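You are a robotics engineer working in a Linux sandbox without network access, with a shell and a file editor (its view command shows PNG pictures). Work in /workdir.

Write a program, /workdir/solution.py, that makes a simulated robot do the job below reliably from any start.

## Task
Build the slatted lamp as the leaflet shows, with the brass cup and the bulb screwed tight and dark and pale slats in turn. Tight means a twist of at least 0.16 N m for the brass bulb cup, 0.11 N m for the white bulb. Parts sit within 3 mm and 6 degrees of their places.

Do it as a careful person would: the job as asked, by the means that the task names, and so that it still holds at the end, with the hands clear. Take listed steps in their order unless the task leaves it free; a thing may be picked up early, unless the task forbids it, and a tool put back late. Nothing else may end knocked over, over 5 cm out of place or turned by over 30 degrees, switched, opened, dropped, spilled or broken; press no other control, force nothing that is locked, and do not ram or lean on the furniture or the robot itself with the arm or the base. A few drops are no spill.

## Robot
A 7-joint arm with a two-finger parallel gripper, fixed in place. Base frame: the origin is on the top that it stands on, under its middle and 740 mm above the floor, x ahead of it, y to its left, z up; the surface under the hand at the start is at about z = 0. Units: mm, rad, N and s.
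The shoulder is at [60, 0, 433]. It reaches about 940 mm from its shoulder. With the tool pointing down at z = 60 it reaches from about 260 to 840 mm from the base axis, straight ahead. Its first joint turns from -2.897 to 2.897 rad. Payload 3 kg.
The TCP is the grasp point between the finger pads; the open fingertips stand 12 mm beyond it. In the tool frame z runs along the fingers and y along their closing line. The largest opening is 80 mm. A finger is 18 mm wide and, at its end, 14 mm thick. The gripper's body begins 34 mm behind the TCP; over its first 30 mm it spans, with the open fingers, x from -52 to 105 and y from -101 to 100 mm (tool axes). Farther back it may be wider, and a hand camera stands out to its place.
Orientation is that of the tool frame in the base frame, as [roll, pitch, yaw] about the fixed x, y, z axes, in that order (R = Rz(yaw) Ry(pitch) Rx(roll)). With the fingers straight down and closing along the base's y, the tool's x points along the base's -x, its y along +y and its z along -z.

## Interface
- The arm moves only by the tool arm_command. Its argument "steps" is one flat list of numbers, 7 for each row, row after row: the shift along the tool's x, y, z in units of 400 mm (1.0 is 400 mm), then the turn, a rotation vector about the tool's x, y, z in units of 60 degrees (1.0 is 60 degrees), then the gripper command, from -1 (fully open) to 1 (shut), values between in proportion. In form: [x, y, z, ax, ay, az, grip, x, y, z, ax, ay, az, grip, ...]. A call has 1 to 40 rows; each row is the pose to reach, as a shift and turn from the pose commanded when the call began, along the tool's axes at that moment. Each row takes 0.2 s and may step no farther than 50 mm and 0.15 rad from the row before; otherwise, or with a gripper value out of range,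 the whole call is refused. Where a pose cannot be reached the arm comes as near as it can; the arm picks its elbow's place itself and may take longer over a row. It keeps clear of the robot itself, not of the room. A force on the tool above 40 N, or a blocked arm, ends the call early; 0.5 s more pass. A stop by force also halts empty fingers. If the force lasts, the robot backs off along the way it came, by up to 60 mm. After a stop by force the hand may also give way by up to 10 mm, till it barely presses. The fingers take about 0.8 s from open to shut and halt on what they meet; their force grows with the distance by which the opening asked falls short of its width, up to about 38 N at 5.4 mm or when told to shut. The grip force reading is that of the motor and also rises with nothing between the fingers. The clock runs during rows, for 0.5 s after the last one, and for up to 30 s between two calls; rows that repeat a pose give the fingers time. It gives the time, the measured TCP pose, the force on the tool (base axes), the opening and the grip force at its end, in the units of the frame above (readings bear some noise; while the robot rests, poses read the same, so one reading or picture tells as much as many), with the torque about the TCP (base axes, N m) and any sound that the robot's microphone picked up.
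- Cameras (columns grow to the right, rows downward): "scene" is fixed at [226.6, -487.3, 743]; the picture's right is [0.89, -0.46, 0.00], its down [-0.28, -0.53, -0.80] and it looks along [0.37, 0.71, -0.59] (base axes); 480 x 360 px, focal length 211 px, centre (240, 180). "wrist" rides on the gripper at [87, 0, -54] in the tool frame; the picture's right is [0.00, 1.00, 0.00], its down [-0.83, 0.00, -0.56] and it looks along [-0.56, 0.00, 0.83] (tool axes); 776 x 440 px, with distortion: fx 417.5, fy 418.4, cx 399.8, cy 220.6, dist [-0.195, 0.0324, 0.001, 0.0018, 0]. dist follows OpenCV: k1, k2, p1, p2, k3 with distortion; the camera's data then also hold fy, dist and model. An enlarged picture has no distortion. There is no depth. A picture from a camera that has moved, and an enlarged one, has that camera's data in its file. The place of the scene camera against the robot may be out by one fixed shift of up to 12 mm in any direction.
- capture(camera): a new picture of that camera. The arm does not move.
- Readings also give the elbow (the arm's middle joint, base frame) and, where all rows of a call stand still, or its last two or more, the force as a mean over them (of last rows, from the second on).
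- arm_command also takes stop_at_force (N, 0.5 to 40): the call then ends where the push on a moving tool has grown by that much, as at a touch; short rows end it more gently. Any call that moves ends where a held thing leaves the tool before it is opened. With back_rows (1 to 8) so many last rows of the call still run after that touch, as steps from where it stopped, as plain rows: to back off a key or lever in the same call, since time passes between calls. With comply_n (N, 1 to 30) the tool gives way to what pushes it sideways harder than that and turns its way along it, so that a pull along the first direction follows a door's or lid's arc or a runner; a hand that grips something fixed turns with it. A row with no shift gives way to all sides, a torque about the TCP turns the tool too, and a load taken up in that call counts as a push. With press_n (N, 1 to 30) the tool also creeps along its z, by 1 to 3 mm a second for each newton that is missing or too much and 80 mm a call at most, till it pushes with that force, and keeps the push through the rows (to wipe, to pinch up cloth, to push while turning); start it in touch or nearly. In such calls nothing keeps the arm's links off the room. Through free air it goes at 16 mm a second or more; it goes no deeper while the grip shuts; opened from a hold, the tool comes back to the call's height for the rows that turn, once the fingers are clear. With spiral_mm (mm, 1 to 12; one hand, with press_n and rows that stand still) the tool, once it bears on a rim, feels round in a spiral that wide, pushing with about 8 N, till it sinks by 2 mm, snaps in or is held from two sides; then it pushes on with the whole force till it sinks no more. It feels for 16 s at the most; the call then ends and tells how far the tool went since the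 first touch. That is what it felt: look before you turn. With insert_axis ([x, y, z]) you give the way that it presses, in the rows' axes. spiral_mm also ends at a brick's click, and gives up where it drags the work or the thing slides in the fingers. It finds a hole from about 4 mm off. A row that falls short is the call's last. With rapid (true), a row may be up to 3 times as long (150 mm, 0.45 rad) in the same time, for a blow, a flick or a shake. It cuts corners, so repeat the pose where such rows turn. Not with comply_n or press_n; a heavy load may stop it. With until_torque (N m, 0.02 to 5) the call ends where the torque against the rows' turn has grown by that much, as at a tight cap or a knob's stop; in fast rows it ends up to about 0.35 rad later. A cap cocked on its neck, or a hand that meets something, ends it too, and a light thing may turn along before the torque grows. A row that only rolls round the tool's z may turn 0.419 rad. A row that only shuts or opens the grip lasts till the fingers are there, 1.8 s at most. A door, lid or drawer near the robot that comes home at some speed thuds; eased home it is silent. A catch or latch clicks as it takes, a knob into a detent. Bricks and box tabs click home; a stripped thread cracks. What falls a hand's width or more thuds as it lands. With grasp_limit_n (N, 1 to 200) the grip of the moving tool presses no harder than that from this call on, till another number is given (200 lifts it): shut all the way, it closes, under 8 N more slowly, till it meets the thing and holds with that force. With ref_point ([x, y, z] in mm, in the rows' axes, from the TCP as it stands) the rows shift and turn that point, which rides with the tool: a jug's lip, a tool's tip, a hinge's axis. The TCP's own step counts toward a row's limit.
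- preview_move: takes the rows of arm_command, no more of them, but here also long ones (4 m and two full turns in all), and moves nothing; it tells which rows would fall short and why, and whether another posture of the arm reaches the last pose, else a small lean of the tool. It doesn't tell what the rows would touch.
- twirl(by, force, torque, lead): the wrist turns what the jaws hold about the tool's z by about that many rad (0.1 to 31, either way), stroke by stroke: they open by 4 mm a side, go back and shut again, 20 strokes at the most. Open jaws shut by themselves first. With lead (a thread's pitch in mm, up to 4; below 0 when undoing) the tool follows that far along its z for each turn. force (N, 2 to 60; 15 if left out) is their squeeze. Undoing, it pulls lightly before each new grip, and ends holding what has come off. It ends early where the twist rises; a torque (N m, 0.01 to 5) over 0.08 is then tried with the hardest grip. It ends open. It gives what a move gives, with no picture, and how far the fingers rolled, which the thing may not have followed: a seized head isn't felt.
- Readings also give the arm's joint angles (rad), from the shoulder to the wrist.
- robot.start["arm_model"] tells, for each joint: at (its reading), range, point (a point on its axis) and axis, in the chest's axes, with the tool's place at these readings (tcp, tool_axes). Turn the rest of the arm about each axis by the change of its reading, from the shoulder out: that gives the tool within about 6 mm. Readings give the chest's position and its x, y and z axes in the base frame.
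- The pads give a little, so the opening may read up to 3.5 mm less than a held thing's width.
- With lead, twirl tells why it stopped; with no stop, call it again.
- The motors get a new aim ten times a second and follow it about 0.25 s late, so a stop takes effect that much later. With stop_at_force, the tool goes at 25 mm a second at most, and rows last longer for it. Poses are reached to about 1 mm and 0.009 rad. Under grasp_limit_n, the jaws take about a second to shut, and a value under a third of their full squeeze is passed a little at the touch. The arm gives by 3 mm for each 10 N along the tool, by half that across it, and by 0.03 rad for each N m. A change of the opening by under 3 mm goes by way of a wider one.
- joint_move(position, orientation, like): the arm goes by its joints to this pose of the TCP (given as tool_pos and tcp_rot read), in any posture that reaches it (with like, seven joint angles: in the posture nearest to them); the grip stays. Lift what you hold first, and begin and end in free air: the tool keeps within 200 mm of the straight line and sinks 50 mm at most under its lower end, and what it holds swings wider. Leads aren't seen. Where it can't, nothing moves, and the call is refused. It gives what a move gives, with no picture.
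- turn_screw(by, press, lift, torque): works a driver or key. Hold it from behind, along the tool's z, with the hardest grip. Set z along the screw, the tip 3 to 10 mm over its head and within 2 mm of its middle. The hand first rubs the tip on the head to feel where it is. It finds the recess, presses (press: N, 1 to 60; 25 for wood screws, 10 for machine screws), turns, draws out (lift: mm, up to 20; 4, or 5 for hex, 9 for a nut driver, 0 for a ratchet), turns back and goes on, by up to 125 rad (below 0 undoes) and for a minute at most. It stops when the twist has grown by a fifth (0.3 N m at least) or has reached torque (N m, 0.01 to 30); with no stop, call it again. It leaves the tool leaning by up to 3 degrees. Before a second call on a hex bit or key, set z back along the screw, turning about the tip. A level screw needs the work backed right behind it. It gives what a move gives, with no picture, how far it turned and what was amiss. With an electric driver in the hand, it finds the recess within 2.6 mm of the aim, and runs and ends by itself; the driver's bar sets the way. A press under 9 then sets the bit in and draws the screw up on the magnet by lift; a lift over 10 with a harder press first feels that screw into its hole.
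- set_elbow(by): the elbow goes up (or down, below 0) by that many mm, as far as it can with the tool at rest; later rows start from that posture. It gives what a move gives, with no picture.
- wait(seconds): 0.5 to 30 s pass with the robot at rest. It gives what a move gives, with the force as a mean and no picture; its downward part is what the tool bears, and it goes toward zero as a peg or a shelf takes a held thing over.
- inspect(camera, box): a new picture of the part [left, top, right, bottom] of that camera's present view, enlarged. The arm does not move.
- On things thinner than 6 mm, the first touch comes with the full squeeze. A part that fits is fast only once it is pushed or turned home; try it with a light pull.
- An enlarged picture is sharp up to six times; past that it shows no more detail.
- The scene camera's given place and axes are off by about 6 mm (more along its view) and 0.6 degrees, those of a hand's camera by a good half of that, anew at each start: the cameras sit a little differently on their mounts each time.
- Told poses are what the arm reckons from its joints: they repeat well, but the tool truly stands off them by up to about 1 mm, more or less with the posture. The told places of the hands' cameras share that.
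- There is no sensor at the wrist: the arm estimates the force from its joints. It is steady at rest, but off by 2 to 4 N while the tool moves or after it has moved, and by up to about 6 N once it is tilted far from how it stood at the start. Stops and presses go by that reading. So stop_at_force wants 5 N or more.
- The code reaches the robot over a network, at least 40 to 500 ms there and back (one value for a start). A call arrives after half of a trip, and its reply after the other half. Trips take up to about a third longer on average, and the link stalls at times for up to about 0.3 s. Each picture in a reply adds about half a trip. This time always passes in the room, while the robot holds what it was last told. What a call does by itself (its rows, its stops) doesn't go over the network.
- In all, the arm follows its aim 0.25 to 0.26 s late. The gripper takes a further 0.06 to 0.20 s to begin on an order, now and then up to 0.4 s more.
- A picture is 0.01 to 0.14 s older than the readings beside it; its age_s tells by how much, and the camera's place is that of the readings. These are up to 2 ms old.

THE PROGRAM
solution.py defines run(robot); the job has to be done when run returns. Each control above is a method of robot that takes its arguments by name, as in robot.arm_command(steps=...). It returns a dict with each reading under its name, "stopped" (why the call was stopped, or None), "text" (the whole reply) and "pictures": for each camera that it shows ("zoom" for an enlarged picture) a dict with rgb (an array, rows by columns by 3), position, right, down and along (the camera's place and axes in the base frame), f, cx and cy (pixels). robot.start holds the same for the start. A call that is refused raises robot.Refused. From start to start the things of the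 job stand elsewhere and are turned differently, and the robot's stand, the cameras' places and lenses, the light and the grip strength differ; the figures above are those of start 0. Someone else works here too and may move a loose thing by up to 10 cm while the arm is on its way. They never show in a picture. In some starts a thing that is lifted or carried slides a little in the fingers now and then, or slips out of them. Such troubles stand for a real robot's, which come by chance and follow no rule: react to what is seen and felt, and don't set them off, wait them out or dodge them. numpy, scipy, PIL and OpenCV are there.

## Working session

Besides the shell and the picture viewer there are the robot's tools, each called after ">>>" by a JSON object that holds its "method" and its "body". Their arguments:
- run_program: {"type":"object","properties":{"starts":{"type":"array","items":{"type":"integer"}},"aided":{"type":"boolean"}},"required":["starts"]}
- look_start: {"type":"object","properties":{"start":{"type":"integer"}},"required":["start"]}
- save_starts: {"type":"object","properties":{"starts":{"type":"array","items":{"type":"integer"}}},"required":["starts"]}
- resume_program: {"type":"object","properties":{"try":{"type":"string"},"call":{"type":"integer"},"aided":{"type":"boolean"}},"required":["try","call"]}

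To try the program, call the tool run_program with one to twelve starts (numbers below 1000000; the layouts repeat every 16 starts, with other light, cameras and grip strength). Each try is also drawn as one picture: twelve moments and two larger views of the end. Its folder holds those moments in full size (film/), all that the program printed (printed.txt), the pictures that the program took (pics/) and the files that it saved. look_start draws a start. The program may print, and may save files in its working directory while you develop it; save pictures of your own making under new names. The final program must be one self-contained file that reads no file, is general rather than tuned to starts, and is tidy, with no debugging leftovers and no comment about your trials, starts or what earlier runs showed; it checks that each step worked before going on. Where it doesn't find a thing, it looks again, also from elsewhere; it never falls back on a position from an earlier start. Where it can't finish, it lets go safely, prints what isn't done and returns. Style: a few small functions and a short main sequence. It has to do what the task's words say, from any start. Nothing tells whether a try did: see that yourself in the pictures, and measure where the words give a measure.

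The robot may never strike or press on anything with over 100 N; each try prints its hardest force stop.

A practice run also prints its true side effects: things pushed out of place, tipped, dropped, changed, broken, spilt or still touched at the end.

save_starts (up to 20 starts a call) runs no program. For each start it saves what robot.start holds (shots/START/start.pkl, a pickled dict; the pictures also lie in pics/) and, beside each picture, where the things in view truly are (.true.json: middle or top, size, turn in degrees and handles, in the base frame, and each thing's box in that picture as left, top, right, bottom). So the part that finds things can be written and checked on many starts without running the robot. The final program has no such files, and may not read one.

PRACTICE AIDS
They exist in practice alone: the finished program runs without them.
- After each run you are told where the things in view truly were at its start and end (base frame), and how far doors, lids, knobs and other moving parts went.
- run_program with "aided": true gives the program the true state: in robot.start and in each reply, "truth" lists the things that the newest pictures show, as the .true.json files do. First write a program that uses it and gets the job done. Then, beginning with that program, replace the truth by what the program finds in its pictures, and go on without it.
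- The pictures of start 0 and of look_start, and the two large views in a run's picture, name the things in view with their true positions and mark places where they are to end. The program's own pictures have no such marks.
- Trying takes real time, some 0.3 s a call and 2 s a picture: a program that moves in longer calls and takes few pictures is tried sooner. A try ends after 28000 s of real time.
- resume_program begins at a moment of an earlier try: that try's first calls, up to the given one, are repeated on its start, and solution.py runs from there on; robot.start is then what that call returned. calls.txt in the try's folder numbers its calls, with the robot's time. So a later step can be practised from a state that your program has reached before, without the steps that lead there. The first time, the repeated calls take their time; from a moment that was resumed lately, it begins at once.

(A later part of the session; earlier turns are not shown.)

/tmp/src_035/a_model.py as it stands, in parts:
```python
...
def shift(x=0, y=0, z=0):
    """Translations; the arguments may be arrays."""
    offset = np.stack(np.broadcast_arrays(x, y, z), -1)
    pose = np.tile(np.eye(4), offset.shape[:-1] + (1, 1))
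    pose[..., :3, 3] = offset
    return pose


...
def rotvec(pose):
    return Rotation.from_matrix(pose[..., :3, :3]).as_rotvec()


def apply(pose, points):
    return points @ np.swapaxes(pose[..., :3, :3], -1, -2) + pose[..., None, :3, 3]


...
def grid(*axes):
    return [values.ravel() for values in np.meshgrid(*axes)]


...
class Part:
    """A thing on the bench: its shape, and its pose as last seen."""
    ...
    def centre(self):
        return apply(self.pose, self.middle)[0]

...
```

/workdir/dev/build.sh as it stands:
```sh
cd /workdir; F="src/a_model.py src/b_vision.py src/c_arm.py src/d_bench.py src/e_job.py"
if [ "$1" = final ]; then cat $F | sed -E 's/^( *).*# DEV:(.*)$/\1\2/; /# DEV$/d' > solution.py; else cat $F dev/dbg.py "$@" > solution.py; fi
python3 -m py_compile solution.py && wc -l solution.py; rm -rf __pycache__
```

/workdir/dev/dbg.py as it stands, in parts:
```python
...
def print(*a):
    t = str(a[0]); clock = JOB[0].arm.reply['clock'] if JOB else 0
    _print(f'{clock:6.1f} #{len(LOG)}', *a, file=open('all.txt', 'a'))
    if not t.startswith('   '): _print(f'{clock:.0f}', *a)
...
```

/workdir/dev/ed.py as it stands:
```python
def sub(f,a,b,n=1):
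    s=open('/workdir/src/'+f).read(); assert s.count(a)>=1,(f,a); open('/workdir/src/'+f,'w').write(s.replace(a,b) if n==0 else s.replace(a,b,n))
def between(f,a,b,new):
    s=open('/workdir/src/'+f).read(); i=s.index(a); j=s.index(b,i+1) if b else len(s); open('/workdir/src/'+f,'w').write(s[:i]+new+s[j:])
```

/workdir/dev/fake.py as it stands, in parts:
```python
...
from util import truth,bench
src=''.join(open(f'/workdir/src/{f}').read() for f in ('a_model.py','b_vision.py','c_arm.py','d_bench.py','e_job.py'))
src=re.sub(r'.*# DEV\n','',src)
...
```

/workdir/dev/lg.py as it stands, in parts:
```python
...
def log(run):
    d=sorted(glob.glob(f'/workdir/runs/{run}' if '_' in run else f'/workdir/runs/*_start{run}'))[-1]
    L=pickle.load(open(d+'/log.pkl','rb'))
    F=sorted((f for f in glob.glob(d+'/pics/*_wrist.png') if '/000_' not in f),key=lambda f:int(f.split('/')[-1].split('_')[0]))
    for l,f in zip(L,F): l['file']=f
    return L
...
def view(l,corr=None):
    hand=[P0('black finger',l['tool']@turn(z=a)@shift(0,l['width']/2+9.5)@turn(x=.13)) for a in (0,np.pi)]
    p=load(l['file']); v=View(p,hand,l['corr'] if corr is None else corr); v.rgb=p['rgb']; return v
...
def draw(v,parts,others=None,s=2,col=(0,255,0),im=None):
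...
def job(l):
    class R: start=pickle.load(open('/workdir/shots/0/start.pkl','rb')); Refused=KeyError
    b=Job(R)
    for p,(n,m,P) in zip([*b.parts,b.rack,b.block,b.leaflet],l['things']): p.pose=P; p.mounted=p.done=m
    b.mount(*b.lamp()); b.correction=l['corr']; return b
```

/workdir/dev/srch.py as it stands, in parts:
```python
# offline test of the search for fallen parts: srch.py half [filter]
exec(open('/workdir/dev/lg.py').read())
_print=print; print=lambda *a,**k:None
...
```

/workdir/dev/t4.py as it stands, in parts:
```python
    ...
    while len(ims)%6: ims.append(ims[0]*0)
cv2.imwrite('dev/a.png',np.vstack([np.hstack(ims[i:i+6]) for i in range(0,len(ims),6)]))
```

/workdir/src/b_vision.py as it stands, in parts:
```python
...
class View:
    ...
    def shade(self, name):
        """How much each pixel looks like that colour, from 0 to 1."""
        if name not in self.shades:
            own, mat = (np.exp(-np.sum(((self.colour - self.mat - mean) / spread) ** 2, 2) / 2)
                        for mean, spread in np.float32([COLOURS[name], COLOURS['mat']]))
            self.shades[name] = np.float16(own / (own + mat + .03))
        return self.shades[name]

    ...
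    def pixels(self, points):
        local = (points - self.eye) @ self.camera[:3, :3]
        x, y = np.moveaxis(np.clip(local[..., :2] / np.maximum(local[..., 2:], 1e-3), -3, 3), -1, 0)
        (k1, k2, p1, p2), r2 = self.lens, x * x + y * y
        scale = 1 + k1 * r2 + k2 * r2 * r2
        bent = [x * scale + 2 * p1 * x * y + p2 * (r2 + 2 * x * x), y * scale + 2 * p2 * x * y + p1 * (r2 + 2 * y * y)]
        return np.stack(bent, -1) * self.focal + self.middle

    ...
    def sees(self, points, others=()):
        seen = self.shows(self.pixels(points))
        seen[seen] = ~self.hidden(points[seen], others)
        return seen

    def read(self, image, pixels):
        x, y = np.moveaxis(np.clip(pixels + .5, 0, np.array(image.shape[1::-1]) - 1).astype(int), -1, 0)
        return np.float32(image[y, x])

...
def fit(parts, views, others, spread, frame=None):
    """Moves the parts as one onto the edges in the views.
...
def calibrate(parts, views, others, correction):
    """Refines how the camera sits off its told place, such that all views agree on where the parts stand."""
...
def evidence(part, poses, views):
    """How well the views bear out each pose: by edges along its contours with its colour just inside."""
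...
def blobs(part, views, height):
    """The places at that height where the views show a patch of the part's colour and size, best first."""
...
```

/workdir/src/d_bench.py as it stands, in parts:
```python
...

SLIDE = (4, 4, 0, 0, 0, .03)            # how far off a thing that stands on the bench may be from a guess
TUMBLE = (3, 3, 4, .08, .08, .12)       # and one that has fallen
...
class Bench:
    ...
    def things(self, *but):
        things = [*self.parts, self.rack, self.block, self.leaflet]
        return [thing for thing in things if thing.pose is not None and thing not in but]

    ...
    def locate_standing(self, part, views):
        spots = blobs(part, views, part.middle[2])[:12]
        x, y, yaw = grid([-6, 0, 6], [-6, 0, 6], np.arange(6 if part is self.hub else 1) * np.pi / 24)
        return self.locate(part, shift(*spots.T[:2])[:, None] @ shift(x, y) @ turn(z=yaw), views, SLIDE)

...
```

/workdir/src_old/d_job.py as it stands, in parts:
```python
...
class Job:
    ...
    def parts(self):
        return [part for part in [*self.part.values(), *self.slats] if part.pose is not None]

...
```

```bash
cd /workdir; export OMP_NUM_THREADS=1; f(){ for r in "$@"; do echo "== $r"; python3 dev/surv.py $r 2>&1 | grep -E 'locate|Missing|Error|end\]|not where' | awk '{ if ($1=="locate") printf "%s %s; ", $3,$4; else print }'; grep -E ' #(9|10|[0-9]|1[0-9]) +locate' runs/035_start$r/all.txt | awk '{printf "%s %s; ", $5,$6}'; echo; done; }; (f 201 208 212 223 225 226 > /tmp/a.txt & f 227 230 231 234 236 237 > /tmp/b.txt; wait); cat /tmp/a.txt /tmp/b.txt
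```

```text
== 201
foot 0.193; hub 0.043; rack 0.144; cone 0.5; ball 0.378; disc 0.553; spool 0.138; hub 0.043; cup 0.414; bulb 0.253; leaflet 0.202; hub 0.044; hub 0.044; hub 0.044; hub 0.044; Missing('the birch hub is nowhere to be seen')
      [end] cpu 42.6s peak 276 MB
foot 0.192; hub 0.093; rack 0.144; cone 0.495; ball 0.389; disc 0.571; spool 0.136; cup 0.42; bulb 0.263; leaflet 0.202; 
== 208
foot 0.233; hub 0.255; rack 0.119; cone 0.429; ball 0.428; disc 0.52; spool 0.224; cup 0.255; bulb 0.167; leaflet 0.348;       [end] cpu 32.3s peak 296 MB
foot 0.244; hub 0.245; rack 0.123; cone 0.399; ball 0.406; disc 0.525; spool 0.225; cup 0.262; bulb 0.167; leaflet 0.329; 
== 212
foot 0.224; hub 0.301; rack 0.126; cone 0.477; ball 0.5; disc 0.555; spool 0.231; cup 0.337; bulb 0.179; leaflet 0.225;       [end] cpu 34.6s peak 282 MB
foot 0.218; hub 0.302; rack 0.133; cone 0.498; ball 0.497; disc 0.563; spool 0.247; cup 0.331; bulb 0.198; leaflet 0.213; 
== 223
foot 0.207; hub 0.267; rack 0.118; cone 0.44; ball 0.474; disc 0.534; spool 0.239; cup 0.4; bulb 0.145; leaflet 0.298;       [end] cpu 32.8s peak 286 MB
foot 0.214; hub 0.267; rack 0.118; cone 0.441; ball 0.472; disc 0.535; spool 0.244; cup 0.389; bulb 0.144; leaflet 0.27; 
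== 225
foot 0.257; hub 0.222; rack 0.09; cone 0.353; ball 0.44; disc 0.479; spool 0.176; cup 0.39; bulb 0.23; leaflet 0.277;       [end] cpu 34.1s peak 282 MB
foot 0.267; hub 0.22; rack 0.094; cone 0.348; ball 0.428; disc 0.474; spool 0.18; cup 0.376; bulb 0.227; leaflet 0.281; 
== 226
foot 0.229; hub 0.259; rack 0.108; cone 0.422; ball 0.398; disc 0.58; spool 0.233; cup 0.344; bulb 0.228; leaflet 0.298;       [end] cpu 32.2s peak 282 MB
foot 0.232; hub 0.258; rack 0.108; cone 0.426; ball 0.389; disc 0.58; spool 0.236; cup 0.324; bulb 0.233; leaflet 0.307; 
== 227
foot 0.216; hub 0.263; rack 0.112; cone 0.478; ball 0.369; disc 0.485; spool 0.239; cup 0.41; bulb 0.215; leaflet 0.257;       [end] cpu 35.2s peak 286 MB
foot 0.217; hub 0.266; rack 0.113; cone 0.487; ball 0.37; disc 0.485; spool 0.245; cup 0.407; bulb 0.222; leaflet 0.261; 
== 230
foot 0.217; hub 0.253; rack 0.107; cone 0.289; ball 0.4; disc 0.547; spool 0.219; cup 0.357; bulb 0.146; leaflet 0.31;       [end] cpu 32.5s peak 296 MB
foot 0.215; hub 0.252; rack 0.107; cone 0.276; ball 0.404; disc 0.545; spool 0.221; cup 0.357; bulb 0.149; leaflet 0.309; 
== 231
foot 0.202; hub 0.245; rack 0.108; cone 0.201; ball 0.377; disc 0.532; spool 0.225; cup 0.353; bulb 0.191; leaflet 0.265;       [end] cpu 33.9s peak 285 MB
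foot 0.203; hub 0.246; rack 0.108; cone 0.195; ball 0.378; disc 0.534; spool 0.226; cup 0.353; bulb 0.193; leaflet 0.264; 
== 234
foot 0.265; hub 0.254; rack 0.106; cone 0.443; ball 0.39; disc 0.528; spool 0.244; cup 0.436; bulb 0.184; leaflet 0.269;       [end] cpu 31.7s peak 285 MB
foot 0.263; hub 0.253; rack 0.106; cone 0.452; ball 0.387; disc 0.569; spool 0.243; cup 0.432; bulb 0.184; leaflet 0.266; foot 0.167; 
== 236
foot 0.192; hub 0.264; rack 0.113; cone 0.518; ball 0.447; disc 0.474; spool 0.284; cup 0.328; bulb 0.259; leaflet 0.178;       [end] cpu 35.4s peak 292 MB
foot 0.188; hub 0.263; rack 0.113; cone 0.52; ball 0.451; disc 0.476; spool 0.288; cup 0.332; bulb 0.26; leaflet 0.21; foot 0.234; 
== 237
foot 0.193; hub 0.284; rack 0.108; cone 0.465; ball 0.377; disc 0.559; spool 0.285; cup 0.407; bulb 0.18; leaflet 0.23;       [end] cpu 32.8s peak 298 MB
foot 0.195; hub 0.283; rack 0.108; cone 0.467; ball 0.376; disc 0.555; spool 0.289; cup 0.413; bulb 0.189; leaflet 0.228; 
```

```bash
cd /workdir; export OMP_NUM_THREADS=1; cat > /tmp/v.py <<'E'
exec(open('/workdir/dev/lg.py').read())
L=log('035_start201'); b=job(L[-1]); V=[view(l,L[-1]['corr']) for l in L[:9]]; p=b.hub; print(p.pose[:3,3],rotvec(p.pose))
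sh=[v.sees(apply(p.pose,p.skin),b.things(p)).mean() for v in V]; print(sh)
ims=[]
for v,s in zip(V,sh):
    if s>.05:
        q=copy(p); print(s,fit([q],[v],b.things(p),SLIDE)[0],evidence(p,p.pose[None],[v]))
        x,y=np.clip(v.pixels(p.centre[None])[0],[110,110],[666,330]).astype(int); cut=lambda a:a[y-110:y+110,x-110:x+110]
        im=np.ascontiguousarray(v.rgb[...,::-1]); ims+=[cut(im).copy(),cut(draw(v,[p],[],s=1)),cut(np.uint8(v.shade('birch')*255)[...,None].repeat(3,2))]
while len(ims)%6: ims.append(ims[0]*0)
cv2.imwrite('dev/a.png',np.vstack([np.hstack(ims[i:i+6]) for i in range(0,len(ims),6)]))
q=copy(p); print(fit([q],V,b.things(p),SLIDE)[0],evidence(q,q.pose[None],V))
E
python3 /tmp/v.py
```

```text
[ -5.32 282.89  -0.  ] [0.   0.   0.18]
[np.float64(0.0), np.float64(0.0), np.float64(0.44), np.float64(0.8866666666666667), np.float64(1.0), np.float64(0.17333333333333334), np.float64(0.0), np.float64(0.0), np.float64(0.0)]
0.44 0.5882790368054106 [0.]
0.8866666666666667 0.7398417234401974 [0.17]
1.0 0.8816573211377529 [0.2]
0.17333333333333334 0.8674489277819573 [0.1]
0.8589994074184868 [0.3]
```

View /workdir/dev/a.png

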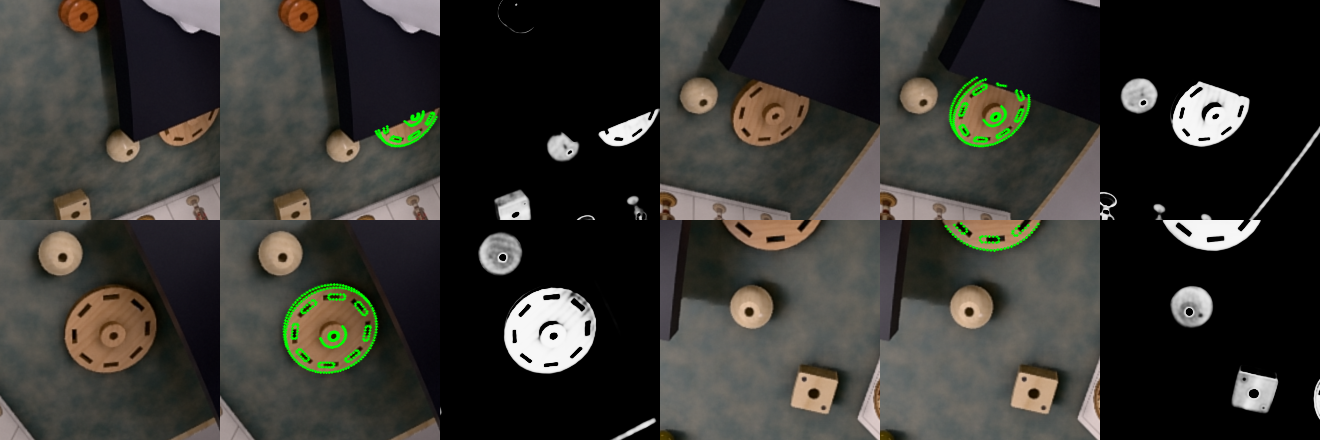

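```bash
cd /workdir; export OMP_NUM_THREADS=1; cat > /tmp/v.py <<'E'
exec(open('/workdir/dev/lg.py').read())
L=log('035_start201'); b=job(L[-1]); true=b.hub.pose
V=[view(l,shift()) for l in L[:9]]; rounds=b.parts[:8]
rough = [Part(part.name, shift(*spot[:2])) for part in rounds for spot in blobs(part, V, part.middle[2])[:1]]
print([(r.name,r.pose[:2,3]-p.pose[:2,3]) for r,p in zip(rough,rounds)])
c=calibrate(rough,V,[],shift()); print(calibrate.last, L[-1]['corr'][:3,3], rotvec(L[-1]['corr'])*100, rotvec(c)*100)
_fit=fit
def fit(parts,views,others,spread,frame=None):
    a=parts[0].pose; r=_fit(parts,views,others,spread,frame); q=parts[0]
    print('  fit from',(a-true)[:2,3],rotvec(inv(true)@a)[2].round(2),'to',(q.pose-true)[:2,3],rotvec(inv(true)@q.pose)[2].round(2),'match',round(r[0],2),'ev',round(evidence(q,q.pose[None],views)[0],3)); return r
for p in b.things(b.foot): p.pose=None
b.locate_standing(b.hub,V)
E
python3 /tmp/v.py
```

```text
[('oak foot', array([-13.63,   3.98])), ('walnut cone', array([-108.5 , -401.29])), ('maple ball', array([-283.73,  -95.92])), ('red disc', array([   6.84, -341.02])), ('cherry spool', array([215.48, -52.91])), ('birch hub', array([-4.68, 17.11])), ('brass cup', array([-7.43,  4.16])), ('white bulb', array([-2.68,  2.73]))]
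(array([-2.98,  0.79,  4.01,  0.  , -0.  ,  0.01]), 27, np.float64(0.5284136425480462)) [-3.25 -0.26  4.37] [-0.06 -0.15  0.97] [ 0.11 -0.23  0.98]
  fit from [-0.33 10.46] -0.21 to [ 0.31 -0.07] -0.2 match 0.62 ev 0.19
  fit from [ 0.31 -0.07] -0.2 to [ 0.22 -0.04] -0.21 match 0.6 ev 0.189
  fit from [-9.03 10.47] -0.18 to [0.56 0.24] -0.19 match 0.63 ev 0.196
  fit from [0.56 0.24] -0.19 to [ 0.19 -0.09] -0.2 match 0.61 ev 0.19
  fit from [712.15  51.95] -0.22 to [716.56  53.34] -0.24 match 0.25 ev 0.166
  fit from [716.56  53.34] -0.24 to [717.01  53.38] -0.24 match 0.25 ev 0.166
   locate birch hub 0.043 (array([ -5.13, 282.8 ,  -0.  ]), 0)
```

```bash
cd /workdir; export OMP_NUM_THREADS=1; cat > /tmp/e.py <<'E'
exec(open('dev/ed.py').read())
sub('d_bench.py','x, y, yaw = grid([-6, 0, 6], [-6, 0, 6], np.arange(6','x, y, yaw = grid(range(-12, 13, 6), range(-12, 13, 6), np.arange(6')
sub('d_bench.py','SLIDE = (4, 4, 0, 0, 0, .03)  ','SLIDE = (4, 4, 0, 0, 0, .08)  ')
E
python3 /tmp/e.py; python3 /tmp/v.py; bash dev/par.sh dev/fake.py
```

```text
[('oak foot', array([-13.63,   3.98])), ('walnut cone', array([-108.5 , -401.29])), ('maple ball', array([-283.73,  -95.92])), ('red disc', array([   6.84, -341.02])), ('cherry spool', array([215.48, -52.91])), ('birch hub', array([-4.68, 17.11])), ('brass cup', array([-7.43,  4.16])), ('white bulb', array([-2.68,  2.73]))]
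(array([-2.98,  0.79,  4.01,  0.  , -0.  ,  0.01]), 27, np.float64(0.5284136425480462)) [-3.25 -0.26  4.37] [-0.06 -0.15  0.97] [ 0.11 -0.23  0.98]
  fit from [-1.56  5.  ] 0.03 to [ 0.08 -0.06] 0.14 match 0.88 ev 0.297
  fit from [ 0.08 -0.06] 0.14 to [ 0.11 -0.06] 0.14 match 0.88 ev 0.298
  fit from [-9.16  8.62] 0.54 to [0.4  0.21] 0.59 match 0.63 ev 0.194
  fit from [0.4  0.21] 0.59 to [ 0.24 -0.05] 0.56 match 0.6 ev 0.179
  fit from [6.72 7.26] 0.43 to [-0.03  0.06] 0.48 match 0.62 ev 0.189
  fit from [-0.03  0.06] 0.48 to [ 0.18 -0.04] 0.5 match 0.58 ev 0.172
   locate birch hub 0.201 (array([ -5.21, 282.83,   0.  ]), 0)
Still running in the background as job /tmp/bash_jobs.1000/8938b204e7f1 (pid 8800).
```

```bash
sleep 30; cat /tmp/a.txt /tmp/b.txt
```

```text
0 88 300 co[r820 t24 w56] ba di sp hu[r824 t24 w32] cu[r443 t8 w30] bu w w w[r402 t0 w30] w[r249 t16 w8] m m m m <The lamp is built.>
2 75 281 co ba di[r519 t8 w50] sp hu cu bu w w w w[r264 t8 w8] m m m m[r286 t8 w8] <The lamp is built.>
4 76 295 co ba[r232 t8 w49] di sp hu cu bu w w w w[r638 t8 w8] m m m[r679 t8 w8] m[r827 t16 w8] <The lamp is built.>
6 69 301 co ba di sp hu[r782 t8 w32] cu bu w w w w[r249 t16 w8] m m m m <The lamp is built.>
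8 74 317 fo[r305 t8 w10] [353. -85.]=>[435.  55.] co ba di sp hu[r792 t8 w32] cu[r800 t8 w30] bu w w w w[r238 t16 w8] m m m m[r273 t8 w8] <The lamp is built.>
10 74 310 co ba di sp hu[r824 t24 w32] cu bu w w w[r257 t8 w8] w[r166 t32 w30] m m[r247 t16 w8] m[r229 t16 w8] m[r202 t32 w8] <The lamp is built.>
12 67 319 fo [571. 189.]=>[475. -25.] co ba di sp hu[r193 t24 w32] cu bu w w w[r817 t8 w8] w[r849 t24 w8] m m m m[r873 t40 w8] <The lamp is built.>
14 65 288 co[r450 t8 w56] ba di sp hu cu bu w w w w[r264 t8 w8] m m m m <The lamp is built.>
1 90 297 co ba di[r613 t8 w50] sp[r810 t16 w40] hu[r790 t8 w32] cu bu w w w w[r195 t24 w8] m m m[r251 t8 w8] m[r239 t16 w8] <The lamp is built.>
3 80 321 co ba di[r222 t16 w50] sp hu cu bu w w w[r271 t8 w8] w[r213 t32 w30] m m m[r238 t16 w8] m[r218 t16 w8] <The lamp is built.>
5 71 284 co[r550 t8 w56] ba di sp hu[r843 t32 w32] cu[r465 t8 w30] bu[r590 t8 w44] w w w w m m m m <The lamp is built.>
7 69 282 co[r507 t8 w56] ba di sp hu cu bu w w w w m m m m <The lamp is built.>
9 72 315 co ba di sp[r118 t48 w40] hu cu bu w w w w m m m m[r609 t48 w8] <The lamp is built.>
11 68 297 co ba di sp hu cu[r803 t8 w30] bu w w w w m m m m <The lamp is built.>
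13 67 290 co ba di[r364 t8 w50] sp hu cu bu w w w[r324 t8 w8] w[r256 t8 w8] m m m[r267 t8 w8] m[r382 t16 w8] <The lamp is built.>
15 64 294 co[r580 t8 w56] ba di[r831 t24 w50] sp[r639 t8 w40] hu[r809 t16 w32] cu bu w w w[r264 t8 w8] w[r357 t8 w8] m m m[r410 t8 w8] m <The lamp is built.>
```

```bash
cd /workdir; bash dev/build.sh; rm -rf /tmp/src_036; cp -r src /tmp/src_036
```

```text
1525 solution.py
```

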